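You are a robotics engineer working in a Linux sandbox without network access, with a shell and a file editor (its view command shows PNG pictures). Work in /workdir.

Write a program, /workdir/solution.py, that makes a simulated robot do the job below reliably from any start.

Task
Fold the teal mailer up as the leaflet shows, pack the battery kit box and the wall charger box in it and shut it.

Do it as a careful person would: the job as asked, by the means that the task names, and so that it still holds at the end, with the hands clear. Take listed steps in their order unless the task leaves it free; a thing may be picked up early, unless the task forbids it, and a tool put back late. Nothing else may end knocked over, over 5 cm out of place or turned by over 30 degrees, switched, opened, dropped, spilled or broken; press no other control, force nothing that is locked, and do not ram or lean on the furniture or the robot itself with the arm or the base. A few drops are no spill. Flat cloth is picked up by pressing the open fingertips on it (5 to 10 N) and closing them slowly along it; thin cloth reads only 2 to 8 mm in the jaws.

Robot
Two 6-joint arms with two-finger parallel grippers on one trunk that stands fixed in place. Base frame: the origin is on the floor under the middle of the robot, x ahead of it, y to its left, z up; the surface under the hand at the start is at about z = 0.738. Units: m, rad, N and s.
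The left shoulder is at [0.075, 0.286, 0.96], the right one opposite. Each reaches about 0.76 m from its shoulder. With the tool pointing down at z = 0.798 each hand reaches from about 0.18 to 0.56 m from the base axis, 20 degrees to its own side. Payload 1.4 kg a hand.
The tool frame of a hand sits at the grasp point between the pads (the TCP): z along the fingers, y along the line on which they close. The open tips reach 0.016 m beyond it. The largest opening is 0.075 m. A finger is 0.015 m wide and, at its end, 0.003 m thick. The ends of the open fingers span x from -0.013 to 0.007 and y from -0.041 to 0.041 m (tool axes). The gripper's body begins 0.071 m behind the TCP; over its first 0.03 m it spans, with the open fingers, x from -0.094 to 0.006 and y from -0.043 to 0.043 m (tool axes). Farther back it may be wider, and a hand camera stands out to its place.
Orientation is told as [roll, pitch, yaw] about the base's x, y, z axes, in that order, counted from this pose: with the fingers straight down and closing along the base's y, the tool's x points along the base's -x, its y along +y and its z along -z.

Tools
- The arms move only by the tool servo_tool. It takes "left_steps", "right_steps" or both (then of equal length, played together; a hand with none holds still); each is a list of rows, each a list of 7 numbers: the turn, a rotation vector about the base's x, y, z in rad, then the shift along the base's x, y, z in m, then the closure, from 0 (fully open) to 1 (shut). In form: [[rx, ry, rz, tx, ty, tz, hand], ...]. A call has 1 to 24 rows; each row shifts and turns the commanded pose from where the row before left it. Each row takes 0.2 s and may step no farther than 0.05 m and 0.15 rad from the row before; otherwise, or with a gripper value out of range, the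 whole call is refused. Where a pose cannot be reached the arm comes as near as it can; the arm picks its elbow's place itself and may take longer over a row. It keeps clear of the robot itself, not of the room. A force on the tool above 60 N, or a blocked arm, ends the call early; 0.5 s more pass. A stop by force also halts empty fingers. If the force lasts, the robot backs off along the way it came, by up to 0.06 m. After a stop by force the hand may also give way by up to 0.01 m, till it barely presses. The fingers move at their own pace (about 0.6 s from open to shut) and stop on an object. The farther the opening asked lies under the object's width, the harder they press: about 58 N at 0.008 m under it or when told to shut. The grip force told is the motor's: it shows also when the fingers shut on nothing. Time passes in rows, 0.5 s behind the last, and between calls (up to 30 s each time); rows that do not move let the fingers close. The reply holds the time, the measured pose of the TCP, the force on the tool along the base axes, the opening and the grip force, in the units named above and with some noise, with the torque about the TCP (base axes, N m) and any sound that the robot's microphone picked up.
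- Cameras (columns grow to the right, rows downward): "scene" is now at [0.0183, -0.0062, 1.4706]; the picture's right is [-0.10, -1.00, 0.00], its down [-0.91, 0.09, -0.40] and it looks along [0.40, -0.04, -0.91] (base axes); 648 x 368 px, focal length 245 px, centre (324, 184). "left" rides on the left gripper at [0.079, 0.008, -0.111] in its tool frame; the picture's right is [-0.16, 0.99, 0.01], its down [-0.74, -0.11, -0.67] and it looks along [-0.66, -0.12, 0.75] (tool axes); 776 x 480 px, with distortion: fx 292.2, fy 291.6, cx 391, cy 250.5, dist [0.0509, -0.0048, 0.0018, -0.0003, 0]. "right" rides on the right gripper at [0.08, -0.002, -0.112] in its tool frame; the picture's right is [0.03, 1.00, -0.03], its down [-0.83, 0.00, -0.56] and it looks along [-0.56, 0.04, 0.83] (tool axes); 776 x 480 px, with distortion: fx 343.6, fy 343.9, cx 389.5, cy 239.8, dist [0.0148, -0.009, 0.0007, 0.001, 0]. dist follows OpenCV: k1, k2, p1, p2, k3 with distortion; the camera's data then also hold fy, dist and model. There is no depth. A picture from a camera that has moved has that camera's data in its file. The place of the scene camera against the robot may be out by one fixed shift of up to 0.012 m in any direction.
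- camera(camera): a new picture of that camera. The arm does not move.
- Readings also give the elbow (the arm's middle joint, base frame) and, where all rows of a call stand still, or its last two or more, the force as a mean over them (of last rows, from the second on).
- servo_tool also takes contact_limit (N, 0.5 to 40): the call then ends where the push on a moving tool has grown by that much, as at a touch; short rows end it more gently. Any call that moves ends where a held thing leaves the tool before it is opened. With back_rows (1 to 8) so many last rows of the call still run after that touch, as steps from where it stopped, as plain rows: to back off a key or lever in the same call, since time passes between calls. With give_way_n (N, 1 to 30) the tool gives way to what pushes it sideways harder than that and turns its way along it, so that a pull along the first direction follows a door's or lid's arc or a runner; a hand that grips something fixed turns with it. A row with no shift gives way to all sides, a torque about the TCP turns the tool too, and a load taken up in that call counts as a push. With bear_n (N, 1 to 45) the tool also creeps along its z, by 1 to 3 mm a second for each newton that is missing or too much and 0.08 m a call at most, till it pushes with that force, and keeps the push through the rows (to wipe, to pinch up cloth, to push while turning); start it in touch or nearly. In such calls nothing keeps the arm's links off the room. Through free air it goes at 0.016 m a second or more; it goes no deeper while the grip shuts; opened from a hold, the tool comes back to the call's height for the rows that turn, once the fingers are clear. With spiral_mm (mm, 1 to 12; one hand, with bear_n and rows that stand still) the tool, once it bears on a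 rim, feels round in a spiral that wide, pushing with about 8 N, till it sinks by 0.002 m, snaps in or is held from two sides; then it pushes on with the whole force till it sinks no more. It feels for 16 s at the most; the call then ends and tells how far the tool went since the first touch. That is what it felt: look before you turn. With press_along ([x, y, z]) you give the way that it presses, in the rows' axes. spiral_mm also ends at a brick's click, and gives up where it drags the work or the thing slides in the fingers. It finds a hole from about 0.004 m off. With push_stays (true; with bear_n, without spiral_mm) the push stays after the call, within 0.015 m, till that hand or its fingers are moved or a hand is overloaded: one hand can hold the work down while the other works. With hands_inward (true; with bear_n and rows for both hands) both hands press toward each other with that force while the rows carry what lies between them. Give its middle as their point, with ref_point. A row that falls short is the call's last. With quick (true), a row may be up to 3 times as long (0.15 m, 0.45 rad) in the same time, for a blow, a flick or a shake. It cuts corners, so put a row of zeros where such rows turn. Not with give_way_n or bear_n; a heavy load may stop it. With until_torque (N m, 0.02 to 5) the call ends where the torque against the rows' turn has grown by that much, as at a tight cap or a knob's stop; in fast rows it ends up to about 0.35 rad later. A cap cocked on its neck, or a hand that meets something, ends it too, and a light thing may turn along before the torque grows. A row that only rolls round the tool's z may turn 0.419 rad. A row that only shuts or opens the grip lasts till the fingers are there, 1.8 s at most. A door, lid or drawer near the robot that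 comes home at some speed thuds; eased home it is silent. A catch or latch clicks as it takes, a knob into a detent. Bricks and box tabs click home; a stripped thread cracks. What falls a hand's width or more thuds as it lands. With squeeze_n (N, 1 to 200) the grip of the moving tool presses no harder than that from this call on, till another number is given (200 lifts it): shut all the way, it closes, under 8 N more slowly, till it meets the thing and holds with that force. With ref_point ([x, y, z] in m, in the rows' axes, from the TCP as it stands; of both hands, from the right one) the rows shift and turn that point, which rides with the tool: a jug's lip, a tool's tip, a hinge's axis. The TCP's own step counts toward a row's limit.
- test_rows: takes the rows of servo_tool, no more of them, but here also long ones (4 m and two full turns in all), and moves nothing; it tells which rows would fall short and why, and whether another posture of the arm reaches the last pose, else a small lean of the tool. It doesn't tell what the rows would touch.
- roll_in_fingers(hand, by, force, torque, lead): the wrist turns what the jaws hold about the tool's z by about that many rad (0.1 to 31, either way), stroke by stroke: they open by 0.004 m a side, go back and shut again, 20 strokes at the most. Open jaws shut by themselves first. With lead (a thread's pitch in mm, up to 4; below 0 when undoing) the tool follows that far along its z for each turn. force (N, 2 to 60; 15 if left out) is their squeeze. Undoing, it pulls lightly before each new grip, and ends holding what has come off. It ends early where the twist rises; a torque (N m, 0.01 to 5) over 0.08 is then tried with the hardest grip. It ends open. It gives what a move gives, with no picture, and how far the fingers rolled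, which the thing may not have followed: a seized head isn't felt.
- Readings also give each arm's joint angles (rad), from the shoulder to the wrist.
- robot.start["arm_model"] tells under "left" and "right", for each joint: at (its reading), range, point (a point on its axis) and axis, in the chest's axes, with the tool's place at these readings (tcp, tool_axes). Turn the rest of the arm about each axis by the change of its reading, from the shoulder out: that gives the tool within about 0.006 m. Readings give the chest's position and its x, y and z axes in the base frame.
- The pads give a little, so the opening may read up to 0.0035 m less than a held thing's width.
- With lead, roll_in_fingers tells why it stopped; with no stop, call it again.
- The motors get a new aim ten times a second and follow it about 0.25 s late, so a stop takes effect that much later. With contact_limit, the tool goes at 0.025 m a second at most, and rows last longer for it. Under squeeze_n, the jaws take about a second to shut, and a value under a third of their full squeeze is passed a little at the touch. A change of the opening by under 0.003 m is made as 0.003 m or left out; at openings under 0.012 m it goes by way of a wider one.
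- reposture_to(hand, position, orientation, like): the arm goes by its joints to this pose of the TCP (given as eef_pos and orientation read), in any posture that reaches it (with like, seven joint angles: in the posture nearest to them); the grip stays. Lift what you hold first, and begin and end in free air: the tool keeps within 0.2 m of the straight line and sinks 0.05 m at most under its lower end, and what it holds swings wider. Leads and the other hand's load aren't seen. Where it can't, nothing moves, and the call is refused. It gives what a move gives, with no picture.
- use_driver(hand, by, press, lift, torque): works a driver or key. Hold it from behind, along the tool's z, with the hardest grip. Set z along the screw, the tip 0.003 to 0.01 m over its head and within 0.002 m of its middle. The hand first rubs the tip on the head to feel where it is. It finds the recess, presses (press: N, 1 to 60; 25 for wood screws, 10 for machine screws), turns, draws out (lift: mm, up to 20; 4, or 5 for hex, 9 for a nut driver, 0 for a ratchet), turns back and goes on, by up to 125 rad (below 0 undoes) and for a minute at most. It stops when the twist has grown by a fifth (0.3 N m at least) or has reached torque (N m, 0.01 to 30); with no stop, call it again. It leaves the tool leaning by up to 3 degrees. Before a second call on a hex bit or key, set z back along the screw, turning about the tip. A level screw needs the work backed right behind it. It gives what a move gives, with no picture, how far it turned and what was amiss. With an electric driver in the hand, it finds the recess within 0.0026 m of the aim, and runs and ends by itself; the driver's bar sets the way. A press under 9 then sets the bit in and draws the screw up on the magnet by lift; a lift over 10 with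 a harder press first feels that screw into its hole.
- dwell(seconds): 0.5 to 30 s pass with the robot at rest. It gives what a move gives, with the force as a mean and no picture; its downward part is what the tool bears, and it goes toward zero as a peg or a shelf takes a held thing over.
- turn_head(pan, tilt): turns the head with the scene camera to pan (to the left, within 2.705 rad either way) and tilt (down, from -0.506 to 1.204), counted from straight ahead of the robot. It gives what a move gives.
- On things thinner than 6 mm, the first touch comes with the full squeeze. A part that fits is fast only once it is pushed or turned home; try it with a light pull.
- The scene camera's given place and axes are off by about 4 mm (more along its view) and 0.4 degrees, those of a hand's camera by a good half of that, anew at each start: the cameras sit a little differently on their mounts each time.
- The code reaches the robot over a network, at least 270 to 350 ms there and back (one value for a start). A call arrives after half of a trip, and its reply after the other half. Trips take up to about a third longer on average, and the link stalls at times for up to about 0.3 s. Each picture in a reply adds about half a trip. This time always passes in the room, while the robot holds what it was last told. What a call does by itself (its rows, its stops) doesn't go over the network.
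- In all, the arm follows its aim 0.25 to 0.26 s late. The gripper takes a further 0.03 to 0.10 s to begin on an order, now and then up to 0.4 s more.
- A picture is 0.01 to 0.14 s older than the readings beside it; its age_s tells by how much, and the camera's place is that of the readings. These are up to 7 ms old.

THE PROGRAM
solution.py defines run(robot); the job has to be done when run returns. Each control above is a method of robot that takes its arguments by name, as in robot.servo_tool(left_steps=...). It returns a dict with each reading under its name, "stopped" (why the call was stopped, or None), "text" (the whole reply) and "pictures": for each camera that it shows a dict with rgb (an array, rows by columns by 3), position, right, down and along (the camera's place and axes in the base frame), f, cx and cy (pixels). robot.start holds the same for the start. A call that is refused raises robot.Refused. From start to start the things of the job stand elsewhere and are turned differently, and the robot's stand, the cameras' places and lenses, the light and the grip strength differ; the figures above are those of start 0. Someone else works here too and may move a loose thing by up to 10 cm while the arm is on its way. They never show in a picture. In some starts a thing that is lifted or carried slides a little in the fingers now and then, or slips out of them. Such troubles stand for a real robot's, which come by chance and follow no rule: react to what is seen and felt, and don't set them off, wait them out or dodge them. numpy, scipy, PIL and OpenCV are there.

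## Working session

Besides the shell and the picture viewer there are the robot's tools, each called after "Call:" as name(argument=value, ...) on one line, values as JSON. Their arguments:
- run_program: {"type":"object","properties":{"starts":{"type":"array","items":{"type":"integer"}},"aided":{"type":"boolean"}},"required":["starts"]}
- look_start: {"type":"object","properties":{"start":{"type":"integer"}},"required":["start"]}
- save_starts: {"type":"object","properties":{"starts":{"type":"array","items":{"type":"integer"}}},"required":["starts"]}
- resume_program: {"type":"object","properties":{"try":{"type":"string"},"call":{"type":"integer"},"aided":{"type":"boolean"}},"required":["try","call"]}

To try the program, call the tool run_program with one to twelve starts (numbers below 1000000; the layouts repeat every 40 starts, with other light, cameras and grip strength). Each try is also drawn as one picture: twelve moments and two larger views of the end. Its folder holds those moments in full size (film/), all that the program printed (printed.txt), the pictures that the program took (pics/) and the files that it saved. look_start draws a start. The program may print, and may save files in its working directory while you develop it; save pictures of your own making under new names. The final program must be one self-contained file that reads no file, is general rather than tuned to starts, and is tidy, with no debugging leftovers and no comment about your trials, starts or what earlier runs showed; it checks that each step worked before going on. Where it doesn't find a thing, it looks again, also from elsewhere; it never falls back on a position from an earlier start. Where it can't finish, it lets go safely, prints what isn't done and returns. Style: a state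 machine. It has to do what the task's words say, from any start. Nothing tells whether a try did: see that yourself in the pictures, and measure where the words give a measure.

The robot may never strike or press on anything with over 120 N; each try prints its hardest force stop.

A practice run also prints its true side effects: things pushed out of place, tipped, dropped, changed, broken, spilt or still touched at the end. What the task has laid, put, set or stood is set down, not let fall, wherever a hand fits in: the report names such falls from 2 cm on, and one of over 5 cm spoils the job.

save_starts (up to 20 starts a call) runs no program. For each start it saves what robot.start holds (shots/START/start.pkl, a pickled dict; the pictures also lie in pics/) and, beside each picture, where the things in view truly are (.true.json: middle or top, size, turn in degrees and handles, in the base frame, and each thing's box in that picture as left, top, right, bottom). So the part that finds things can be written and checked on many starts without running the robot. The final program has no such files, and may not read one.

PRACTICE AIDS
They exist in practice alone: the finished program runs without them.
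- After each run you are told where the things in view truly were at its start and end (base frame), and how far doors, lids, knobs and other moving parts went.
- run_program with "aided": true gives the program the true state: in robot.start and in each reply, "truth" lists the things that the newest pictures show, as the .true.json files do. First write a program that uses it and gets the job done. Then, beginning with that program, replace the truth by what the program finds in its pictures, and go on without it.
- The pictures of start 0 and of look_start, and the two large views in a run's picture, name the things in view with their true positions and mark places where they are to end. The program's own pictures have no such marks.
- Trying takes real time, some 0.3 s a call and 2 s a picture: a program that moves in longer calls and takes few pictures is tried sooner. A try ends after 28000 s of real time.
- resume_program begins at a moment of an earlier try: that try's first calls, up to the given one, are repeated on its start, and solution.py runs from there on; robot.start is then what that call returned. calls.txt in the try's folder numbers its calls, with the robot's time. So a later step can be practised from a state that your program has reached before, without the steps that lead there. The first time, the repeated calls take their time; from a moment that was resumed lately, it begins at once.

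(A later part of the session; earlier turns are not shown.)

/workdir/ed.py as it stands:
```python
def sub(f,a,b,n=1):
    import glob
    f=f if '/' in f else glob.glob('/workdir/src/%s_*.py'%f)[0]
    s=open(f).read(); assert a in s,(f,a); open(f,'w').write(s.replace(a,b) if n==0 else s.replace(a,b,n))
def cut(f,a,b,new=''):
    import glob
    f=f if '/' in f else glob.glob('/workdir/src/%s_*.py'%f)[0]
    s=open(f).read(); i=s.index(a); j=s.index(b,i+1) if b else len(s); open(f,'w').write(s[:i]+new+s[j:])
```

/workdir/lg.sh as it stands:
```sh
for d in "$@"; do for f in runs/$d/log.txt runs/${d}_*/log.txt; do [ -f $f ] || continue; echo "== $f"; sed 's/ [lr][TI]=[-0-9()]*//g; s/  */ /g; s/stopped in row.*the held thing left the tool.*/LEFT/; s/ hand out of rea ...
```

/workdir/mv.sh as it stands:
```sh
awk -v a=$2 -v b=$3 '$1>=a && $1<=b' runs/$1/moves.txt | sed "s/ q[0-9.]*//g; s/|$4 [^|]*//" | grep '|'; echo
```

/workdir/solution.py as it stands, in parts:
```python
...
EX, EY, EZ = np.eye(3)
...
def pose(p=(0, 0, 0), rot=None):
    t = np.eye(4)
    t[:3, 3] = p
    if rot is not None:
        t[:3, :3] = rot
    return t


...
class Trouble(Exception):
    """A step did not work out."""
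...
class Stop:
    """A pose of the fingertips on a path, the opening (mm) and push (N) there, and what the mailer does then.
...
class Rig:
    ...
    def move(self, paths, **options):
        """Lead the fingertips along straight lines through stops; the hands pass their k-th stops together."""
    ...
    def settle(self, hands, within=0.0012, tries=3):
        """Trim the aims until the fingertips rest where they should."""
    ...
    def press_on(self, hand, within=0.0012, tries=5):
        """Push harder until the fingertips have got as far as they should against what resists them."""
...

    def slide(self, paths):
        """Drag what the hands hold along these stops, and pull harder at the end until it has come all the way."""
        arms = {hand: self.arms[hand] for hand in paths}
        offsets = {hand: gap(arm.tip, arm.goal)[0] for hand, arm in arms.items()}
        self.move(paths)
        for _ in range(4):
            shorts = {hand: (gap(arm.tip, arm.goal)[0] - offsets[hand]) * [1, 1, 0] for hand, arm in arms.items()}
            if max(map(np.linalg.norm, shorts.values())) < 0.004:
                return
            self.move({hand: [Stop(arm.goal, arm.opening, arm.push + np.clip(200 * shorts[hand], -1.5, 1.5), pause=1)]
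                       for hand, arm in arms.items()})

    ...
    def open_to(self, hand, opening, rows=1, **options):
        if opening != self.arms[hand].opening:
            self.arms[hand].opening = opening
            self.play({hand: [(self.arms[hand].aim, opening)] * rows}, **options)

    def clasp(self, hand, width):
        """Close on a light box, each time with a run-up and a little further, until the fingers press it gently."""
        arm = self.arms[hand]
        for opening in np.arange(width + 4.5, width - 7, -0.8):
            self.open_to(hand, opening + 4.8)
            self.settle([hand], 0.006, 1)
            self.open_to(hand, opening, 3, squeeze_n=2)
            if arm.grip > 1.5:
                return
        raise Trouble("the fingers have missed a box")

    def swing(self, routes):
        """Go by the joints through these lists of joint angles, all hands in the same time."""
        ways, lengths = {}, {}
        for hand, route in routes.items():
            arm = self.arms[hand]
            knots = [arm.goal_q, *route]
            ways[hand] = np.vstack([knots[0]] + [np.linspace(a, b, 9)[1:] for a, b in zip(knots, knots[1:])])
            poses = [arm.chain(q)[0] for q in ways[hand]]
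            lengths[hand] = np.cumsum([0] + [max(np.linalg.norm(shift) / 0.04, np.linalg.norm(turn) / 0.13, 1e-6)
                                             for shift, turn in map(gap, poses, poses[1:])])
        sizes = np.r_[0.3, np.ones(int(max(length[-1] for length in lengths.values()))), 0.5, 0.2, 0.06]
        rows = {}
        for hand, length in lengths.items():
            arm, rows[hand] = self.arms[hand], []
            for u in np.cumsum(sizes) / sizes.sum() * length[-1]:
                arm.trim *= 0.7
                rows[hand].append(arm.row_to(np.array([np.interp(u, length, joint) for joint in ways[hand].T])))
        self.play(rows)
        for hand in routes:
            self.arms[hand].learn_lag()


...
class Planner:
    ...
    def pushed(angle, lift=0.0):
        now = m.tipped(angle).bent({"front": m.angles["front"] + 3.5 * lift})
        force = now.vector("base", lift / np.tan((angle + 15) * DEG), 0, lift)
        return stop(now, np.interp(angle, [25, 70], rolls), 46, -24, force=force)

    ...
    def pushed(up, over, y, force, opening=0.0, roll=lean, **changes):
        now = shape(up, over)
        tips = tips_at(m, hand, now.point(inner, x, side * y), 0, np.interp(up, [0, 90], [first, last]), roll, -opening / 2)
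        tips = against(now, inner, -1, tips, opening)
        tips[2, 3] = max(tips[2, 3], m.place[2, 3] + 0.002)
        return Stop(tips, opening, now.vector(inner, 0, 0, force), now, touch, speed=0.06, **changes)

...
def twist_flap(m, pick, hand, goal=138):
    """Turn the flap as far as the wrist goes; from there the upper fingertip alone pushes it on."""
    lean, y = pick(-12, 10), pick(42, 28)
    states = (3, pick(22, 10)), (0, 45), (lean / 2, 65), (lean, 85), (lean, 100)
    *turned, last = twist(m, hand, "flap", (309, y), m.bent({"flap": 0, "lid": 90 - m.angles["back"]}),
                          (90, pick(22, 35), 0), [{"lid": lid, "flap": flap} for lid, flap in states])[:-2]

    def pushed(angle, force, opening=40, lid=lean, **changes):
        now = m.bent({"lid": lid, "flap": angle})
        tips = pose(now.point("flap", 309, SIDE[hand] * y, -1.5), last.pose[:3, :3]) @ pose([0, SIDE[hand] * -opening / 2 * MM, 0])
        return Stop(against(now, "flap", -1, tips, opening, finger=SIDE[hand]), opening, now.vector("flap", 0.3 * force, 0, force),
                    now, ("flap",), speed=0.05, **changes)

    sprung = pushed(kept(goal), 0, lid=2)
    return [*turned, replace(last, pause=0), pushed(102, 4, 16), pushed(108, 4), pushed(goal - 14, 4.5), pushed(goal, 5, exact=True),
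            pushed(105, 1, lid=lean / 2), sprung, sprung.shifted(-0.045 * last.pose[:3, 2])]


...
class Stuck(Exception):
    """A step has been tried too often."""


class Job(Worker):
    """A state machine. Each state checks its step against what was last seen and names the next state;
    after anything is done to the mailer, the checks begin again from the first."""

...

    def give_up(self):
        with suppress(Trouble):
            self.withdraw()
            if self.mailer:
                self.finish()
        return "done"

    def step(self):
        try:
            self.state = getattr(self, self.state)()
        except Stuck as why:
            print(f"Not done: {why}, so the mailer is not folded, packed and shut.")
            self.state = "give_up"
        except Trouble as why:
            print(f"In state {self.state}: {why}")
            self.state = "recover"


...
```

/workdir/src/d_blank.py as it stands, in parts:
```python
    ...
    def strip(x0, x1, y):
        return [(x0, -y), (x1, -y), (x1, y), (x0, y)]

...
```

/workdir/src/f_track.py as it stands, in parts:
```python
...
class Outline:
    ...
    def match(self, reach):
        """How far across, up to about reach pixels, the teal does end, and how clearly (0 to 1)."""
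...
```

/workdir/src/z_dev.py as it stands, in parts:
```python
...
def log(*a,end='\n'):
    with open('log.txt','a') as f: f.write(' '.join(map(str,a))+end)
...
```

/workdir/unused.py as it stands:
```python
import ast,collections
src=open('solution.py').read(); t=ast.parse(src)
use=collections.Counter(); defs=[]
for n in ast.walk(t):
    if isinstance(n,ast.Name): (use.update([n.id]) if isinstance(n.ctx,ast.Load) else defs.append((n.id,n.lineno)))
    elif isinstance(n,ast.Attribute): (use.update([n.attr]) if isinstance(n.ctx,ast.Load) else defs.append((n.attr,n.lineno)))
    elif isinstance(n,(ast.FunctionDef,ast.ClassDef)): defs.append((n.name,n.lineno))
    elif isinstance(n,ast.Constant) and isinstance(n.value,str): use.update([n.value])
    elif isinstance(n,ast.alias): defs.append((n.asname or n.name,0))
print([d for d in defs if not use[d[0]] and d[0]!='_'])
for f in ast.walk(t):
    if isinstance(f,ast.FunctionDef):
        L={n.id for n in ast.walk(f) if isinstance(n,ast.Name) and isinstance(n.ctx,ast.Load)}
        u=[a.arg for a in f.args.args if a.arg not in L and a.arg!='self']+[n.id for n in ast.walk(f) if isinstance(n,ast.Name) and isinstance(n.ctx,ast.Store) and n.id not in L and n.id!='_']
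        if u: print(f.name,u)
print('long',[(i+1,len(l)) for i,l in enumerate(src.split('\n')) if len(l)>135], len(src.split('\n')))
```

```bash
cd /workdir; sh mv.sh 195_start152 452 462 x | cut -c1-140; sh mv.sh 195_start155 512 522 x | cut -c1-140;  sh mv.sh 180_start92 449 453 x | cut -c1-140; sh mv.sh 180_start96 523 527 x | cut -c1-140; sh mv.sh 180_start139 502 506 x | cut -c1-140; grep -n "^def latch" -A22 src/h_folds.py; grep -n "^def hold_down" -A12 src/h_folds.py
```

```text
453 |l -18,31,3 e-5.3,-0.0,-1.1 F-0,-0,21 p0,0,-18 w0.0 |r 10,-264,4 e-0.8,0.8,2.0 F-3,0,1 p0,0,0 w0.0
456 |l -17,32,3 e-4.5,0.4,-0.7 F-1,1,21 p-0,-1,-18 w0.0 |r 7,-99,72 e-3.2,-2.2,-2.5 F-2,-3,3 p0,1,-2 w70.5
458 |l -17,32,3 e-4.7,0.6,-1.0 F-1,-1,21 p-0,0,-18 w0.0 |r 11,-107,13 e0.3,-1.5,0.6 F-2,-2,3 p0,-0,-3 w8.3
459 |l -11,31,8 e1.3,-0.9,4.4 F-0,1,0 p-3,0,-18 w0.0 |r 17,-102,15 e6.9,6.0,9.4 F-2,-1,6 p6,-0,-40 w12.7
461 |l -17,33,3 e-2.1,1.3,-3.1 F-1,0,15 p0,0,-10 w0.0 |r -41,-104,108 e-4.5,-5.2,-6.6 F0,-1,-2 p0,0,0 w43.7

513 |l -9,34,4 e-1.9,3.6,-0.5 F-1,1,23 p0,0,-18 w0.0 |r 13,-265,2 e-0.4,0.8,0.2 F-3,1,2 p0,0,0 w0.0
516 |l -9,35,3 e-1.9,3.9,-0.8 F-1,1,23 p-0,-1,-18 w0.0 |r 7,-103,64 e-6.2,-6.3,-9.9 F-0,-5,4 p0,1,-2 w69.4
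518 |l -10,36,3 e-2.7,4.7,-1.4 F-1,1,23 p-0,-0,-18 w0.0 |r 15,-96,15 e1.6,9.3,3.2 F-4,-7,4 p0,0,-3 w25.0
519 |l -6,32,7 e1.4,1.6,2.9 F-1,1,23 p-0,-0,-18 w0.0 |r 17,-102,15 e4.0,3.4,3.0 F-3,-4,3 p0,0,-3 w8.3
521 |l -8,35,4 e-0.9,1.8,-1.5 F-0,0,14 p0,0,-10 w0.0 |r -31,-96,121 e2.2,7.5,0.8 F1,0,-1 p0,0,0 w44.5

450 |l -14,40,4 e-2.9,0.8,0.1 F-1,1,23 p0,-1,-18 w0.0 |r 9,-104,66 e-3.7,-6.8,-8.4 F-2,-6,3 p-0,1,-2 w69.5
452 |l -9,40,8 e1.5,0.3,3.9 F-4,2,37 p-0,-0,-18 w0.0 |r 16,-99,18 e2.8,6.3,6.5 F-4,-10,9 p0,0,-3 w14.0

524 |l -15,37,3 e-0.7,2.9,-0.4 F-1,1,22 p-0,-1,-18 w0.0 |r 5,-105,65 e-7.0,-7.4,-9.7 F-3,-6,3 p0,1,-2 w70.2
526 |l -11,37,6 e2.5,2.7,2.4 F3,-1,3 p-0,0,-18 w0.0 |r 11,-98,14 e-1.0,6.8,2.3 F-2,-9,8 p0,-0,-3 w12.9

502 |l 30,72,60 e17.6,-33.4,48.4 F-18,5,32 p0,0,-3 w29.1 |r -9,-41,0 e3.0,-6.5,-3.7 F1,-0,22 p-0,-0,-18 w0.0
503 |l 30,71,60 e17.9,-33.7,48.0 F-19,6,32 p0,0,-3 w28.9 |r -9,-41,0 e3.1,-6.5,-3.7 F2,-0,22 p-0,-0,-18 w0.0
504 |l 30,71,60 e18.3,-34.2,47.8 F-19,6,32 p0,0,-3 w28.6 |r -9,-42,0 e3.4,-6.6,-3.7 F2,-0,22 p-0,-0,-18 w0.0
505 |l 36,66,73 e23.9,-41.8,67.1 F-3,2,6 p6,-0,-40 w30.4 |r -1,-39,9 e10.8,-4.0,5.3 F-1,-3,6 p-3,0,-18 w0.0

313:def latch(m, hand, x, tilt):
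314-    """Squeeze the doubled wall shut; then one fingertip keeps its foot in place while the palm presses the tabs home."""
315-    def stop(z, opening, force=0.0, roll=0.0, **changes):
316-        tips = tips_at(m, hand, m.point("base", x, SIDE[hand] * (105 - 0.5 * roll), z), 0, tilt, roll)
317-        return Stop(tips, opening, force * m.vector("base", 0.15, 0, -1), m, (*side_parts(hand), "base", "table", "front"),
318-                    side_parts(hand), speed=0.05, at=(0.008, 0, -0.087), **changes)
319-
320-    return [stop(12, 20, 3), stop(12, 0, 3, pause=3, then="ratchet"), stop(13, 12.5, pause=2), stop(7, 12.5, 3, -5),
321-            stop(6, 12.5, 40, -5, pause=4, then="press_home"), stop(13, 16), stop(14, 44), stop(95, 44)]
322-
323-
324-def fold_side(m, pick, hand):
325-    """Crease the outer wall with shut fingers near its top and let it spring back, so that the fingers are free to open.
326-
327-    Then one finger rolls the inner wall over while the other backs the outer."""
328-    outer, top, inner = side_parts(hand)[:3]
329-    side, x, first, last, lean = SIDE[hand], pick(12, 8), pick(18, 25), pick(34, 2), pick(55, 8)
330-    touch = (outer, top, inner, hand + " front ear", hand + " back ear", "table")
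331-
332-    def shape(up, over):
333-        return m.bent({outer: up, top: (crest := np.interp(over, [0, 45, 90, 145, 180], [0, 20, 55, 78, 85])), inner: over - crest})
334-
335-    def pushed(up, over, y, force, opening=0.0, roll=lean, **changes):
67:def hold_down(m, hand, panel, x, y, turn, opening=0.0, force=18.0):
68-    """Press a panel onto the table; a base that is tipped up is led down."""
69-    def stop(now):
70-        tips = tips_at(m, hand, now.point(panel, x, SIDE[hand] * y), *turn)
71-        return Stop(against(now, panel, 1, tips, opening), opening, mailer=now, touch=(panel, "table"), speed=0.05)
72-
73-    tilts = [m.tilt] if panel == "back" else np.linspace(0, m.tilt, int(1.8 + m.tilt / 15))[::-1]
74-    down = [stop(m.lying(tilt)) for tilt in tilts]
75-    return [down[0].shifted(0.035 * EZ), *down, replace(down[-1], force=-force * EZ)]
76-
77-
78-def hold_back(m, pick, hand, aside=(60, 40)):
79-    return hold_down(m.tipped(m.angles["back"]), hand, "back", pick(106, 8), pick(*aside),
```

```bash
cd /workdir; grep -h "^In state" runs/16[12]_*/log.txt runs/180_*/log.txt runs/186_*/log.txt runs/195_*/log.txt runs/200_*/log.txt | sed 's/row [0-9]*/row/; s/[0-9.]\+/N/g' | cut -c1-110 | sort | uniq -c | sort -rn; python3 - <<'E'
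import glob,re,numpy as np
for f in sorted(glob.glob('runs/18[06]_*/log.txt')+glob.glob('runs/195_*/log.txt')+glob.glob('runs/200_*/log.txt')):
    for l in open(f):
        m=re.match(r'  box (\w) (\S+) (\S+) was (\S+) (\S+)',l)
        if m and np.hypot(*(np.array(eval(m[2]))-eval(m[4])))>22: print(f[5:18],l.strip())
E
cat fin.sh
```

```text
     10 In state sides: the finger has slipped off the card
      7 In state sides: there is no room for a motion
      5 In state sides: stopped in row (left hand): the force on the tool passed its limit at N N (the readings are fr
      5 In state pack: the battery kit box has been moved
      4 In state walls: the finger has slipped off the card
      3 In state place: stopped in row (right hand): the arm was blocked (hand on something outside); the commanded po
      3 In state pack: the wall charger box has been moved
      3 In state clear: the wall charger box has been moved
      3 In state clear: the mailer has been moved
      2 In state shut: the fingers have caught something
      2 In state place: there is no room for a motion
      2 In state pack: stopped in row (right hand): the held thing left the tool; the commanded pose is now the measur
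      2 In state clear: there is no room for a motion
      2 In state clear: the battery kit box has been moved
      1 In state walls: an arm finds no free way
      1 In state sides: an arm finds no free way
      1 In state place: the fingers have caught something
      1 In state pack: there is no room for a motion
      1 In state flaps: stopped in row (right hand): the force on the tool passed its limit at N N (the readings are f
      1 In state flaps: stopped in row (right hand): the arm was blocked; the commanded pose is now the measured one
      1 In state flaps: left hand out of reach, approached as far as the arm can: row (row N: the arm would meet the r
      1 In state ears: there is no room for a motion
      1 In state clear: the fingers have missed the battery kit box
      1 In state clear: stopped in row (right hand): the held thing left the tool; the commanded pose is now the measu
180_start97/l box w 522,109 -176 was 457,85 89
186_start144/ box w 291,-341 -88 was 318,-426 -90
186_start146/ box b 289,-177 168 was 324,-94 -11
186_start148/ box w 420,-283 -59 was 475,-237 -57
186_start150/ box b 439,-176 -144 was 453,-90 36
186_start153/ box b 229,-355 -61 was 299,-322 -61
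195_start142/ box w 277,-286 -29 was 360,-265 -31
195_start154/ box w 599,-34 37 was 400,-420 -90
195_start157/ box w 423,-361 179 was 432,35 1
195_start158/ box w 268,-471 90 was 361,-503 -91
200_start164/ box w 659,-81 27 was 380,-420 -90
200_start169/ box w 509,-218 114 was 320,-400 -90
cat src/[a-y]_*.py > solution.py; python3 -m py_compile solution.py
```

```bash
cd /workdir; for s in 164 169; do head -12 runs/200_start$s/log.txt | grep -v cal | cut -c1-100; done; sh mv.sh 200_start164 70 160 l | cut -c1-80 | tr '\n' ' '; echo; sh mv.sh 200_start169 100 185 l | cut -c1-80 | tr '\n' ' '
```

```text
  box w 581,-89 21 
  box b 328,-210 75 
  box w 659,-81 27 was 380,-420 -90
182 PLAN drag l[30,5] r[30,5]  0s
 199 saw 0.97 @389,98/4.3  0s
199 PLAN lift_front l[39,108,18] r[101,77,102,12,-3]  4s
 217 saw 0.96 @392,102/1.8 tilt4.1 B=4 1s
217 PLAN drag l[30,5] r[30,5]  0s
 232 saw 0.96 @389,98/3.8 tilt4.2 0s
232 PLAN raise_front r[66,77,29,-19,-21] l[103,83,72,-3,5]  5s
 252 saw 0.89 @399,92/3.2  F=41 B=27 2s
  box b 356,-183 -142 
  box w 609,-182 112 
81 PLAN draw_carton r[32]  0s
84 PLAN draw_carton r[32]  0s
  box w 505,-219 112 was 509,-212 112
  box w 509,-218 114 was 320,-400 -90
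  box w 321,-408 -88 was 320,-400 -90
181 PLAN drag l[30,5] r[96,4]  2s
 200 saw 0.96 @417,116/1.2  1s
200 PLAN drag l[30,5] r[30,5]  0s
 218 saw 0.96 @403,110/6.6  0s
70 |r -98,-329,54 e0.7,0.3,-0.6 F0,0,-3 p0,0,0 w50.6 75 |r -59,-424,17 e-2.2,-0.5,0.1 F0,0,1 p0,0,0 w50.6 78 |r -56,-424,5 e0.9,-0.0,0.8 F-0,1,1 p0,0,0 w50.6 80 |r -54,-424,41 e3.0,-0.2,1.6 F0,-0,-2 p0,0,0 w59.5 93 |r 221,-243,37 e-2.2,-3.5,-2.8 F-6,-1,1 p0,0,0 w74.6 97 |r 226,-236,14 e2.1,3.5,6.3 F1,-0,1 p0,0,0 w74.6 127 |r 224,-237,60 e0.2,2.2,1.6 F0,0,-2 p0,0,0 w48.6 131 |r -72,-545,19 e-3.5,1.0,-1.5 F-0,1,2 p0,0,0 w48.6 135 |r -71,-546,7 e-2.7,0.4,0.2 F-0,-0,0 p0,0,0 w48.6 137 |r -69,-546,43 e-0.1,-0.1,0.3 F-0,0,-1 p0,0,0 w62.7 146 |r 236,-232,34 e-3.4,-0.3,-5.3 F-3,-1,1 p0,0,0 w74.6 149 |r 238,-232,8 e-1.1,-0.3,0.3 F0,-1,1 p0,0,0 w74.6  
101 |r 298,-225,8 e-1.6,-0.4,0.6 F0,-1,2 p0,0,0 w75.0 117 |r 304,-223,60 e4.2,1.7,2.6 F1,1,-1 p0,0,0 w44.0 122 |r 288,-484,19 e-1.6,-1.5,-0.3 F-0,1,2 p0,0,0 w44.0 126 |r 288,-483,7 e-2.2,0.1,0.9 F-1,-0,2 p0,0,0 w47.0 128 |r 291,-481,45 e1.4,1.9,2.1 F1,-1,-2 p0,0,0 w53.0 137 |r 301,-223,38 e-0.3,-1.8,-1.7 F1,-1,1 p0,0,0 w74.7 141 |r 300,-222,8 e-0.6,-0.7,0.9 F0,0,1 p0,0,0 w74.7 163 |r 302,-220,57 e0.8,1.3,-0.4 F1,2,-2 p0,0,0 w42.5 170 |r 286,-483,19 e-4.1,0.0,-0.3 F-0,0,-0 p0,0,0 w42.5 174 |r 291,-483,7 e0.6,0.1,0.8 F-0,0,0 p0,0,0 w42.5 176 |r 295,-481,43 e4.8,1.6,1.0 F1,-1,-2 p0,0,0 w53.5 185 |r 82,-182,11 e0.3,-1.0,0.4 F0,-0,1 p0,0,0 w0.0  
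```

```bash
cd /workdir; python3 - <<'E'
from ed import *
cut('e',"    def clasp(self","    def swing(self",'''    def clasp(self, hand, width):
        """Close on a light box, each time with a run-up and a little further, until a gentle grip lasts through a short lift."""
        arm, down = self.arms[hand], self.arms[hand].goal
        for opening in np.arange(width + 4.5, width - 7, -0.8):
            self.open_to(hand, opening + 4.8)
            self.settle([hand], 0.006, 1)
            self.open_to(hand, opening, 3, squeeze_n=2)
            if arm.grip > 1.5:
                self.move({hand: [Stop(pose(0.012 * EZ) @ down, opening, pause=1)]})
                if arm.grip > 1.2:
                    return
                self.move({hand: [Stop(down, opening, speed=0.03)]})
        raise Trouble("the fingers have missed a box")

''')
sub('e',"    def slide(self, paths):",'''    def press_lightly(self, hand, stop):
        """Push only a little harder where the finger may slip off the card's edge."""
        self.press_on(hand, tries=2)

    def slide(self, paths):''')
sub('h',"""    return [*turned, replace(last, pause=0), pushed(102, 4, 16), pushed(108, 4), pushed(goal - 14, 4.5), pushed(goal, 5, exact=True),
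            pushed(105, 1, lid=lean / 2), sprung,""","""    return [*turned, replace(last, pause=0), pushed(102, 4, 16), pushed(108, 4), pushed(goal - 14, 4.5),
            pushed(goal, 5, then="press_lightly"), pushed(105, 1, lid=lean / 2), sprung,""")
E
grep -n "def goal" -B1 -A3 src/b_arm.py; sh fin.sh; python3 unused.py; wc solution.py; head -30 solution.py; grep -n "truth\|open(\|pickle\|debug\|TODO\|start [0-9]" solution.py; grep -n "print(" solution.py; cp solution.py final_v1.py
```

```text
152-    @property
153:    def goal(self):
154-        return self.true_tcp(self.goal_q, self.way) @ TIP
155-
156-    def hand_balls(self, opening):
[('run', 2772), ('__call__', 1240)]
steady ['stop']
skim ['stop']
check_pinch ['stop']
press_lightly ['stop']
long [] 2776
  2775  17510 143249 solution.py
"""Fold the teal mailer, pack the battery kit box and the wall charger box in it, and shut it.

The mailer is modelled as hinged panels and fitted to the pictures after every step. The class Job at the end is
the state machine: it picks the next fold from what was seen, and the planner fits that fold to the room there is.
"""
import heapq
import re
from collections import Counter
from contextlib import contextmanager, suppress
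from dataclasses import dataclass, replace
from functools import partial
from itertools import product

import cv2
import numpy as np
from scipy.linalg import block_diag
from scipy.ndimage import median_filter
from scipy.optimize import least_squares
from scipy.spatial.distance import cdist
from scipy.spatial.transform import Rotation

HANDS = ("left", "right")
SIDE = {"left": 1, "right": -1}
OTHER = {"left": "right", "right": "left"}
MM = 1e-3
DEG = np.pi / 180
EX, EY, EZ = np.eye(3)


# ---------------------------------------------------------------- geometry
2048:def footprint(carton, margin=0.0):
2055:                              + [hull(apply(carton.place, footprint(carton))) for carton in cartons], 0))
2060:    return np.maximum(-sample(distance, on_grid(laid_out(footprint(carton, margin), spots))).min(1), 0)
2765:            print(f"Not done: {why}, so the mailer is not folded, packed and shut.")
2768:            print(f"In state {self.state}: {why}")
```

```bash
cd /workdir; python3 - <<'E'
from ed import *
sub('m','''    """A step has been tried too often."""
''','''    """A step has been tried too often."""


# Fits and searches that come up empty raise the latter two.
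MISHAPS = Trouble, ValueError, LookupError
''')
sub('m','''    def give_up(self):
        with suppress(Trouble):''','''    def give_up(self):
        with suppress(*MISHAPS):''')
sub('m',"        except Trouble as why:\n            print(f\"In state","        except MISHAPS as why:\n            print(f\"In state")
E
sh fin.sh; cp solution.py final_v1.py; tail -32 solution.py
```

```text
            self.see()
        self.observe()
        if self.handling:
            self.seek(self.handling)
        return "clear"

    def finish(self):
        self.travel({hand: arm.rest for hand, arm in self.arms.items()})
        return "done"

    def give_up(self):
        with suppress(*MISHAPS):
            self.withdraw()
            if self.mailer:
                self.finish()
        return "done"

    def step(self):
        try:
            self.state = getattr(self, self.state)()
        except Stuck as why:
            print(f"Not done: {why}, so the mailer is not folded, packed and shut.")
            self.state = "give_up"
        except MISHAPS as why:
            print(f"In state {self.state}: {why}")
            self.state = "recover"


def run(robot):
    job = Job(robot)
    while job.state != "done":
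        job.step()
```

Call:
run_program(starts=[172,173,174,175,176,177,178,179,180,181,182,183])

```text
start 172: the program ran to its end; ended at 1604 s after 717 calls; force stops 1, the hardest at 60 N; side effects: none; picture: runs/201_start172/film.png
truly, at the start (base frame, m): teal mailer middle [0.376, 0.172, 0.745], turned -84.0 degrees; battery kit box middle [0.604, -0.058, 0.753], turned -136.0 degrees; teal mailer inside top [0.38, 0.172, 0.747], turned -84.0 degrees; wall charger box middle [0.304, -0.105, 0.756], turned 165.0 degrees; teal mailer left outer wall middle [0.361, 0.314, 0.745], turned to 0.0 degrees (shut 90.0, open 0.0); teal mailer left wall top middle [0.357, 0.352, 0.745], turned to 0.0 degrees (shut 90.0, open 0.0); teal mailer left front ear middle [0.263, 0.295, 0.745], turned to -0.0 degrees (shut 90.0, open 0.0); teal mailer left inner wall middle [0.353, 0.389, 0.745], turned to 0.0 degrees (shut 90.0, open 0.0); teal mailer left back ear middle [0.461, 0.317, 0.745], turned to 0.0 degrees (shut 90.0, open 0.0); teal mailer front wall middle [0.276, 0.161, 0.745], turned to 0.0 degrees (shut 90.0, open 0.0); teal mailer back wall middle [0.477, 0.183, 0.745], turned to -0.0 degrees (shut 90.0, open 0.0); teal mailer left lid wing middle [0.563, 0.316, 0.745], turned to 0.0 degrees (shut 90.0, open 0.0); lens ring middle [0.461, -0.409, 0.759], turned -86.0 degrees; lens ring middle [0.457, -0.358, 0.759], turned -86.0 degrees; teal mailer lid middle [0.576, 0.194, 0.745], turned to -0.0 degrees (shut 90.0, open 0.0); loudspeaker middle [0.513, -0.41, 0.761], turned -86.0 degrees
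truly, at the end (base frame, m): yellow cloth middle [0.318, 0.708, 0.762], its own corners [[0.399, 0.733, 0.75], [0.357, 0.665, 0.746], [0.236, 0.676, 0.745], [0.264, 0.815, 0.746]], 29% lying open; lens ring middle [0.461, -0.409, 0.759], turned -86.0 degrees; lens ring middle [0.457, -0.358, 0.759], turned -86.0 degrees; loudspeaker middle [0.513, -0.41, 0.761], turned -86.0 degrees; camera module middle [0.453, -0.295, 0.762], turned -86.0 degrees; sim reader middle [0.509, -0.353, 0.761], turned -86.0 degrees; camera module middle [0.45, -0.244, 0.762], turned -86.0 degrees; vibration motor middle [0.505, -0.294, 0.761], turned -86.0 degrees; parts carrier middle [0.52, -0.329, 0.752], turned -86.0 degrees; teal mailer left wall top middle [0.421, 0.178, 0.814], turned to 86.9 degrees (shut 90.0, open 0.0); charging coil middle [0.584, -0.421, 0.759], turned -86.0 degrees; teal mailer left outer wall middle [0.421, 0.182, 0.78], turned to 89.6 degrees (shut 90.0, open 0.0); teal mailer left inner wall middle [0.421, 0.175, 0.781], turned to 92.5 degrees (shut 90.0, open 0.0); teal mailer left lid wing middle [0.422, 0.171, 0.786], turned to 89.1 degrees (shut 90.0, open 0.0); phone frame middle [0.46, -0.796, 0.757], turned -107.0 degrees; phone battery pack middle [0.579, -0.342, 0.762], turned -86.0 degrees
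truly, parts that move: teal mailer left outer wall turns from 90 (shut) to 0 (open) degrees: 0 at the start, -9.4 to 93 on the way, 89.6 at the end; teal mailer left wall top turns from 90 (shut) to 0 (open) degrees: 0 at the start, -0.4 to 93.4 on the way, 86.9 at the end; teal mailer left front ear turns from 90 (shut) to 0 (open) degrees: -0 at the start, -26.5 to 158.1 on the way, 89.6 at the end; teal mailer left inner wall turns from 90 (shut) to 0 (open) degrees: 0 at the start, -0.1 to 124.1 on the way, 92.5 at the end; teal mailer left back ear turns from 90 (shut) to 0 (open) degrees: 0 at the start, -20.9 to 148.9 on the way, 89.6 at the end; teal mailer front wall turns from 90 (shut) to 0 (open) degrees: 0 at the start, 0 to 148.7 on the way, 89.3 at the end; teal mailer back wall turns from 90 (shut) to 0 (open) degrees: -0 at the start, -0 to 104.2 on the way, 91 at the end; teal mailer left lid wing turns from 90 (shut) to 0 (open) degrees: 0 at the start, 0 to 100.7 on the way, 89.1 at the end
In state sides: stopped in row 12 (left hand): the force on the tool passed its limit at 60 N (the readings are from after the stop); the commanded pose is now the measured one
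In state sides: the finger has slipped off the card

start 173: the program ran to its end; ended at 1442 s after 653 calls; force stops 0; side effects: none; picture: runs/201_start173/film.png
truly, at the start (base frame, m): teal mailer middle [0.401, 0.168, 0.736], turned -85.0 degrees; battery kit box middle [0.398, -0.147, 0.744], turned 66.0 degrees; teal mailer inside top [0.405, 0.168, 0.737], turned -85.0 degrees; wall charger box middle [0.498, -0.143, 0.747], turned -176.0 degrees; teal mailer front wall middle [0.3, 0.16, 0.736], turned to 0.0 degrees (shut 90.0, open 0.0); teal mailer left front ear middle [0.291, 0.295, 0.736], turned to -0.0 degrees (shut 90.0, open 0.0); teal mailer left outer wall middle [0.389, 0.311, 0.736], turned to 0.0 degrees (shut 90.0, open 0.0); teal mailer right front ear middle [0.312, 0.025, 0.736], turned to -0.0 degrees (shut 90.0, open 0.0); teal mailer left wall top middle [0.386, 0.348, 0.736], turned to 0.0 degrees (shut 90.0, open 0.0); teal mailer right outer wall middle [0.412, 0.025, 0.736], turned to 0.0 degrees (shut 90.0, open 0.0); teal mailer left inner wall middle [0.383, 0.385, 0.736], turned to 0.0 degrees (shut 90.0, open 0.0); teal mailer back wall middle [0.502, 0.176, 0.736], turned to -0.0 degrees (shut 90.0, open 0.0); lens ring middle [0.548, -0.404, 0.749], turned -109.0 degrees; teal mailer left back ear middle [0.489, 0.311, 0.736], turned to 0.0 degrees (shut 90.0, open 0.0); teal mailer right wall top middle [0.415, -0.012, 0.736], turned to 0.0 degrees (shut 90.0, open 0.0); lens ring middle [0.563, -0.359, 0.749], turned -109.0 degrees
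truly, at the end (base frame, m): yellow cloth middle [0.386, 0.671, 0.753], its own corners [[0.466, 0.697, 0.741], [0.426, 0.628, 0.737], [0.305, 0.636, 0.735], [0.329, 0.776, 0.737]], 29% lying open; lens ring middle [0.548, -0.404, 0.749], turned -109.0 degrees; teal mailer left wall top middle [0.392, 0.17, 0.805], turned to 89.6 degrees (shut 90.0, open 0.0); lens ring middle [0.563, -0.359, 0.749], turned -109.0 degrees; teal mailer left outer wall middle [0.392, 0.174, 0.771], turned to 89.6 degrees (shut 90.0, open 0.0); loudspeaker middle [0.593, -0.424, 0.751], turned -109.0 degrees; teal mailer left inner wall middle [0.392, 0.167, 0.771], turned to 90.8 degrees (shut 90.0, open 0.0); teal mailer left lid wing middle [0.392, 0.163, 0.777], turned to 88.1 degrees (shut 90.0, open 0.0); sim reader middle [0.61, -0.373, 0.75], turned -109.0 degrees; camera module middle [0.582, -0.303, 0.751], turned -109.0 degrees
truly, parts that move: teal mailer front wall turns from 90 (shut) to 0 (open) degrees: 0 at the start, 0 to 142 on the way, 89.3 at the end; teal mailer left front ear turns from 90 (shut) to 0 (open) degrees: -0 at the start, -9.7 to 158 on the way, 89.6 at the end; teal mailer left outer wall turns from 90 (shut) to 0 (open) degrees: 0 at the start, -1.6 to 93.2 on the way, 89.6 at the end; teal mailer right front ear turns from 90 (shut) to 0 (open) degrees: -0 at the start, -9.9 to 158.1 on the way, 89.6 at the end; teal mailer left wall top turns from 90 (shut) to 0 (open) degrees: 0 at the start, -0.4 to 94.5 on the way, 89.6 at the end; teal mailer right outer wall turns from 90 (shut) to 0 (open) degrees: 0 at the start, -2.7 to 90.4 on the way, 89.6 at the end; teal mailer left inner wall turns from 90 (shut) to 0 (open) degrees: 0 at the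 start, 0 to 122.8 on the way, 90.8 at the end; teal mailer back wall turns from 90 (shut) to 0 (open) degrees: -0 at the start, -0 to 144.7 on the way, 91 at the end

start 174: the program ran to its end; ended at 1646 s after 758 calls; force stops 0; side effects: none; picture: runs/201_start174/film.png
truly, at the start (base frame, m): teal mailer middle [0.315, 0.16, 0.743], turned -67.0 degrees; battery kit box middle [0.337, -0.135, 0.751], turned 115.0 degrees; teal mailer inside top [0.319, 0.161, 0.745], turned -67.0 degrees; wall charger box middle [0.604, -0.099, 0.755], turned -117.0 degrees; teal mailer front wall middle [0.222, 0.121, 0.743], turned to 0.0 degrees (shut 90.0, open 0.0); lens ring middle [0.425, -0.419, 0.758], turned -84.0 degrees; lens ring middle [0.42, -0.367, 0.758], turned -84.0 degrees; teal mailer left outer wall middle [0.26, 0.292, 0.743], turned to 0.0 degrees (shut 90.0, open 0.0); teal mailer back wall middle [0.408, 0.199, 0.743], turned to -0.0 degrees (shut 90.0, open 0.0); teal mailer left front ear middle [0.171, 0.246, 0.743], turned to -0.0 degrees (shut 90.0, open 0.0); camera module middle [0.414, -0.303, 0.76], turned -84.0 degrees; teal mailer left wall top middle [0.245, 0.327, 0.743], turned to 0.0 degrees (shut 90.0, open 0.0); loudspeaker middle [0.478, -0.418, 0.76], turned -84.0 degrees; teal mailer left back ear middle [0.355, 0.323, 0.743], turned to 0.0 degrees (shut 90.0, open 0.0); sim reader middle [0.473, -0.36, 0.76], turned -84.0 degrees; teal mailer right outer wall middle [0.371, 0.028, 0.743], turned to 0.0 degrees (shut 90.0, open 0.0)
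truly, at the end (base frame, m): yellow cloth middle [0.242, 0.679, 0.76], its own corners [[0.322, 0.709, 0.748], [0.284, 0.638, 0.744], [0.163, 0.642, 0.743], [0.182, 0.782, 0.745]], 29% lying open; lens ring middle [0.425, -0.419, 0.758], turned -84.0 degrees; lens ring middle [0.42, -0.367, 0.758], turned -84.0 degrees; loudspeaker middle [0.478, -0.418, 0.76], turned -84.0 degrees; camera module middle [0.414, -0.303, 0.76], turned -84.0 degrees; sim reader middle [0.473, -0.36, 0.76], turned -84.0 degrees; vibration motor middle [0.467, -0.3, 0.76], turned -84.0 degrees; camera module middle [0.409, -0.251, 0.76], turned -84.0 degrees; parts carrier middle [0.482, -0.335, 0.75], turned -84.0 degrees; charging coil middle [0.55, -0.427, 0.758], turned -84.0 degrees; phone battery pack middle [0.543, -0.347, 0.76], turned -84.0 degrees; earpiece middle [0.461, -0.246, 0.76], turned -84.0 degrees; teal mailer left wall top middle [0.415, 0.174, 0.813], turned to 89.7 degrees (shut 90.0, open 0.0); teal mailer left outer wall middle [0.415, 0.177, 0.778], turned to 89.6 degrees (shut 90.0, open 0.0); teal mailer left inner wall middle [0.415, 0.171, 0.779], turned to 90.7 degrees (shut 90.0, open 0.0); teal mailer left lid wing middle [0.415, 0.167, 0.784], turned to 88.1 degrees (shut 90.0, open 0.0)
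truly, parts that move: teal mailer front wall turns from 90 (shut) to 0 (open) degrees: 0 at the start, 0 to 147.5 on the way, 89.3 at the end; teal mailer left outer wall turns from 90 (shut) to 0 (open) degrees: 0 at the start, -1.4 to 91.3 on the way, 89.6 at the end; teal mailer back wall turns from 90 (shut) to 0 (open) degrees: -0 at the start, -0 to 147.9 on the way, 91 at the end; teal mailer left front ear turns from 90 (shut) to 0 (open) degrees: -0 at the start, -25.6 to 157.6 on the way, 89.6 at the end; teal mailer left wall top turns from 90 (shut) to 0 (open) degrees: 0 at the start, -0.4 to 93 on the way, 89.7 at the end; teal mailer left back ear turns from 90 (shut) to 0 (open) degrees: 0 at the start, -26.4 to 154.1 on the way, 89.6 at the end; teal mailer right outer wall turns from 90 (shut) to 0 (open) degrees: 0 at the start, -0.4 to 90.4 on the way, 89.6 at the end; teal mailer left inner wall turns from 90 (shut) to 0 (open) degrees: 0 at the start, -0.1 to 124.2 on the way, 90.7 at the end
In state walls: there is no room for a motion

start 175: the program ran to its end; ended at 1513 s after 669 calls; force stops 0; side effects: none; picture: runs/201_start175/film.png
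truly, at the start (base frame, m): teal mailer middle [0.372, 0.142, 0.733], turned -100.0 degrees; battery kit box middle [0.585, -0.191, 0.739], turned 165.0 degrees; teal mailer inside top [0.376, 0.141, 0.734], turned -100.0 degrees; wall charger box middle [0.611, -0.091, 0.744], turned 71.0 degrees; teal mailer front wall middle [0.273, 0.158, 0.733], turned to 0.0 degrees (shut 90.0, open 0.0); lens ring middle [0.46, -0.497, 0.746], turned -91.0 degrees; teal mailer left outer wall middle [0.396, 0.283, 0.733], turned to 0.0 degrees (shut 90.0, open 0.0); lens ring middle [0.461, -0.446, 0.746], turned -91.0 degrees; teal mailer back wall middle [0.472, 0.125, 0.733], turned to -0.0 degrees (shut 90.0, open 0.0); teal mailer left front ear middle [0.296, 0.291, 0.733], turned to -0.0 degrees (shut 90.0, open 0.0); teal mailer left wall top middle [0.402, 0.32, 0.733], turned to 0.0 degrees (shut 90.0, open 0.0); loudspeaker middle [0.516, -0.502, 0.748], turned -91.0 degrees; teal mailer left back ear middle [0.493, 0.258, 0.733], turned to 0.0 degrees (shut 90.0, open 0.0); camera module middle [0.462, -0.383, 0.748], turned -91.0 degrees; teal mailer right outer wall middle [0.348, 0.001, 0.733], turned to 0.0 degrees (shut 90.0, open 0.0); sim reader middle [0.517, -0.445, 0.747], turned -91.0 degrees
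truly, at the end (base frame, m): yellow cloth middle [0.399, 0.61, 0.749], its own corners [[0.481, 0.63, 0.737], [0.436, 0.564, 0.734], [0.316, 0.582, 0.732], [0.351, 0.72, 0.734]], 29% lying open; lens ring middle [0.46, -0.497, 0.746], turned -91.0 degrees; lens ring middle [0.461, -0.446, 0.746], turned -91.0 degrees; camera module middle [0.462, -0.383, 0.748], turned -91.0 degrees; loudspeaker middle [0.516, -0.502, 0.748], turned -91.0 degrees; sim reader middle [0.517, -0.445, 0.747], turned -91.0 degrees; camera module middle [0.463, -0.333, 0.748], turned -91.0 degrees; vibration motor middle [0.518, -0.386, 0.748], turned -91.0 degrees; parts carrier middle [0.53, -0.422, 0.739], turned -91.0 degrees; earpiece middle [0.519, -0.334, 0.748], turned -91.0 degrees; teal mailer left wall top middle [0.402, 0.172, 0.802], turned to 90.4 degrees (shut 90.0, open 0.0); charging coil middle [0.591, -0.519, 0.745], turned -91.0 degrees; phone battery pack middle [0.593, -0.44, 0.748], turned -91.0 degrees; teal mailer left outer wall middle [0.402, 0.175, 0.767], turned to 89.6 degrees (shut 90.0, open 0.0); teal mailer left inner wall middle [0.402, 0.168, 0.768], turned to 89.0 degrees (shut 90.0, open 0.0); teal mailer left lid wing middle [0.403, 0.164, 0.773], turned to 89.1 degrees (shut 90.0, open 0.0)
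truly, parts that move: teal mailer front wall turns from 90 (shut) to 0 (open) degrees: 0 at the start, -0.4 to 149 on the way, 89.3 at the end; teal mailer left outer wall turns from 90 (shut) to 0 (open) degrees: 0 at the start, -5.9 to 92 on the way, 89.6 at the end; teal mailer back wall turns from 90 (shut) to 0 (open) degrees: -0 at the start, -0 to 147.1 on the way, 90.9 at the end; teal mailer left front ear turns from 90 (shut) to 0 (open) degrees: -0 at the start, -28.8 to 157.3 on the way, 89.6 at the end; teal mailer left wall top turns from 90 (shut) to 0 (open) degrees: 0 at the start, -0.4 to 94 on the way, 90.4 at the end; teal mailer left back ear turns from 90 (shut) to 0 (open) degrees: 0 at the start, -22.3 to 152.5 on the way, 89.6 at the end; teal mailer right outer wall turns from 90 (shut) to 0 (open) degrees: 0 at the start, -2.1 to 90.4 on the way, 89.6 at the end; teal mailer left inner wall turns from 90 (shut) to 0 (open) degrees: 0 at the start, 0 to 123.1 on the way, 89 at the end
In state clear: the wall charger box has been moved

start 176: the program ran to its end; ended at 1835 s after 830 calls; force stops 0; side effects: none; picture: runs/201_start176/film.png
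truly, at the start (base frame, m): teal mailer middle [0.42, 0.275, 0.74], turned -57.0 degrees; battery kit box middle [0.351, -0.048, 0.749], turned -21.0 degrees; teal mailer inside top [0.423, 0.277, 0.742], turned -57.0 degrees; wall charger box middle [0.625, -0.071, 0.752], turned 81.0 degrees; lens ring middle [0.515, -0.4, 0.755], turned -81.0 degrees; teal mailer left front ear middle [0.263, 0.335, 0.74], turned to -0.0 degrees (shut 90.0, open 0.0); lens ring middle [0.507, -0.354, 0.755], turned -81.0 degrees; teal mailer front wall middle [0.335, 0.22, 0.74], turned to 0.0 degrees (shut 90.0, open 0.0); teal mailer left outer wall middle [0.343, 0.395, 0.74], turned to 0.0 degrees (shut 90.0, open 0.0); camera module middle [0.497, -0.296, 0.757], turned -81.0 degrees; teal mailer left wall top middle [0.323, 0.427, 0.74], turned to 0.0 degrees (shut 90.0, open 0.0); loudspeaker middle [0.565, -0.395, 0.756], turned -81.0 degrees; sim reader middle [0.557, -0.344, 0.756], turned -81.0 degrees; teal mailer left inner wall middle [0.302, 0.458, 0.74], turned to 0.0 degrees (shut 90.0, open 0.0); camera module middle [0.49, -0.25, 0.757], turned -81.0 degrees; vibration motor middle [0.548, -0.29, 0.756], turned -81.0 degrees
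truly, at the end (base frame, m): teal mailer middle [0.41, 0.066, 0.74], turned -91.0 degrees; yellow cloth middle [0.405, 0.718, 0.757], its own corners [[0.487, 0.74, 0.745], [0.443, 0.673, 0.741], [0.322, 0.688, 0.74], [0.355, 0.826, 0.742]], 29% lying open; lens ring middle [0.515, -0.4, 0.755], turned -81.0 degrees; lens ring middle [0.507, -0.354, 0.755], turned -81.0 degrees; camera module middle [0.497, -0.296, 0.757], turned -81.0 degrees; loudspeaker middle [0.565, -0.395, 0.756], turned -81.0 degrees; sim reader middle [0.557, -0.344, 0.756], turned -81.0 degrees; camera module middle [0.49, -0.25, 0.757], turned -81.0 degrees; teal mailer left wall top middle [0.411, 0.171, 0.809], turned to 90.1 degrees (shut 90.0, open 0.0); vibration motor middle [0.548, -0.29, 0.756], turned -81.0 degrees; parts carrier middle [0.565, -0.321, 0.747], turned -81.0 degrees; teal mailer left outer wall middle [0.412, 0.174, 0.775], turned to 89.6 degrees (shut 90.0, open 0.0); teal mailer left inner wall middle [0.411, 0.168, 0.775], turned to 90.3 degrees (shut 90.0, open 0.0); teal mailer left lid wing middle [0.412, 0.164, 0.781], turned to 88.1 degrees (shut 90.0, open 0.0); earpiece middle [0.54, -0.242, 0.756], turned -81.0 degrees; phone frame middle [0.499, -0.77, 0.752], turned -98.0 degrees
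truly, parts that move: teal mailer left front ear turns from 90 (shut) to 0 (open) degrees: -0 at the start, -25.4 to 157.6 on the way, 89.6 at the end; teal mailer front wall turns from 90 (shut) to 0 (open) degrees: 0 at the start, -0.3 to 147.4 on the way, 89.4 at the end; teal mailer left outer wall turns from 90 (shut) to 0 (open) degrees: 0 at the start, -5.2 to 92.3 on the way, 89.6 at the end; teal mailer left wall top turns from 90 (shut) to 0 (open) degrees: 0 at the start, -0.5 to 93.2 on the way, 90.1 at the end; teal mailer left inner wall turns from 90 (shut) to 0 (open) degrees: 0 at the start, 0 to 124.1 on the way, 90.3 at the end; teal mailer left back ear turns from 90 (shut) to 0 (open) degrees: 0 at the start, -27.9 to 151.8 on the way, 89.6 at the end; teal mailer left lid wing turns from 90 (shut) to 0 (open) degrees: 0 at the start, 0 to 92.6 on the way, 88.1 at the end; teal mailer right front ear turns from 90 (shut) to 0 (open) degrees: -0 at the start, -26.2 to 158.2 on the way, 89.6 at the end

start 177: the program ran to its end; ended at 2117 s after 945 calls; force stops 0; side effects: ph cam1 tipped; ph cam2 tipped; ph motor tipped; ph cam1 was pushed out of place; ph cam2 was pushed out of place; ph motor was pushed out of place; picture: runs/201_start177/film.png
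truly, at the start (base frame, m): teal mailer middle [0.352, 0.317, 0.738], turned -96.0 degrees; battery kit box middle [0.419, -0.043, 0.747], turned -137.0 degrees; teal mailer inside top [0.356, 0.316, 0.74], turned -96.0 degrees; wall charger box middle [0.599, 0.084, 0.75], turned 45.0 degrees; teal mailer back wall middle [0.453, 0.305, 0.738], turned to -0.0 degrees (shut 90.0, open 0.0); teal mailer left outer wall middle [0.368, 0.459, 0.738], turned to 0.0 degrees (shut 90.0, open 0.0); teal mailer front wall middle [0.252, 0.328, 0.738], turned to 0.0 degrees (shut 90.0, open 0.0); teal mailer left back ear middle [0.466, 0.44, 0.738], turned to 0.0 degrees (shut 90.0, open 0.0); teal mailer left front ear middle [0.268, 0.462, 0.738], turned to -0.0 degrees (shut 90.0, open 0.0); teal mailer left wall top middle [0.372, 0.496, 0.738], turned to 0.0 degrees (shut 90.0, open 0.0); teal mailer right outer wall middle [0.336, 0.175, 0.738], turned to 0.0 degrees (shut 90.0, open 0.0); teal mailer left inner wall middle [0.377, 0.533, 0.738], turned to 0.0 degrees (shut 90.0, open 0.0); teal mailer right back ear middle [0.436, 0.171, 0.738], turned to 0.0 degrees (shut 90.0, open 0.0); teal mailer lid middle [0.551, 0.294, 0.738], turned to -0.0 degrees (shut 90.0, open 0.0); teal mailer right front ear middle [0.238, 0.194, 0.738], turned to -0.0 degrees (shut 90.0, open 0.0); teal mailer right wall top middle [0.332, 0.137, 0.738], turned to 0.0 degrees (shut 90.0, open 0.0)
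truly, at the end (base frame, m): yellow cloth middle [0.244, 0.758, 0.755], its own corners [[0.319, 0.795, 0.743], [0.29, 0.721, 0.739], [0.169, 0.711, 0.738], [0.172, 0.853, 0.74]], 29% lying open; teal mailer left wall top middle [0.411, 0.186, 0.808], turned to 88.2 degrees (shut 90.0, open 0.0); lens ring middle [0.542, -0.315, 0.753], turned -67.0 degrees; teal mailer left outer wall middle [0.411, 0.189, 0.773], turned to 89.6 degrees (shut 90.0, open 0.0); lens ring middle [0.523, -0.275, 0.753], turned -27.0 degrees; teal mailer left inner wall middle [0.411, 0.182, 0.774], turned to 92.2 degrees (shut 90.0, open 0.0); teal mailer left lid wing middle [0.412, 0.178, 0.779], turned to 88.1 degrees (shut 90.0, open 0.0); camera module middle [0.472, -0.197, 0.751], turned -86.0 degrees; loudspeaker middle [0.596, -0.297, 0.755], turned -67.0 degrees; camera module middle [0.468, -0.16, 0.751], turned -45.0 degrees; sim reader middle [0.578, -0.254, 0.755], turned -67.0 degrees
truly, parts that move: teal mailer back wall turns from 90 (shut) to 0 (open) degrees: -0 at the start, -0 to 146.6 on the way, 91 at the end; teal mailer left outer wall turns from 90 (shut) to 0 (open) degrees: 0 at the start, -2.1 to 91.7 on the way, 89.6 at the end; teal mailer front wall turns from 90 (shut) to 0 (open) degrees: 0 at the start, 0 to 149.1 on the way, 89.3 at the end; teal mailer left back ear turns from 90 (shut) to 0 (open) degrees: 0 at the start, -22.9 to 153.9 on the way, 89.6 at the end; teal mailer left front ear turns from 90 (shut) to 0 (open) degrees: -0 at the start, -28.4 to 157.7 on the way, 89.6 at the end; teal mailer left wall top turns from 90 (shut) to 0 (open) degrees: 0 at the start, -0.4 to 93.4 on the way, 88.2 at the end; teal mailer right outer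 wall turns from 90 (shut) to 0 (open) degrees: 0 at the start, -0.5 to 90.4 on the way, 89.6 at the end; teal mailer left inner wall turns from 90 (shut) to 0 (open) degrees: 0 at the start, 0 to 122.7 on the way, 92.2 at the end
In state clear: there is no room for a motion
In state clear: there is no room for a motion
In state clear: there is no room for a motion
In state clear: there is no room for a motion
In state clear: there is no room for a motion
In state pack: there is no room for a motion
In state pack: there is no room for a motion
In state pack: there is no room for a motion

start 178: the program ran to its end; ended at 2398 s after 1102 calls; force stops 0; side effects: post charger broken; picture: runs/201_start178/film.png
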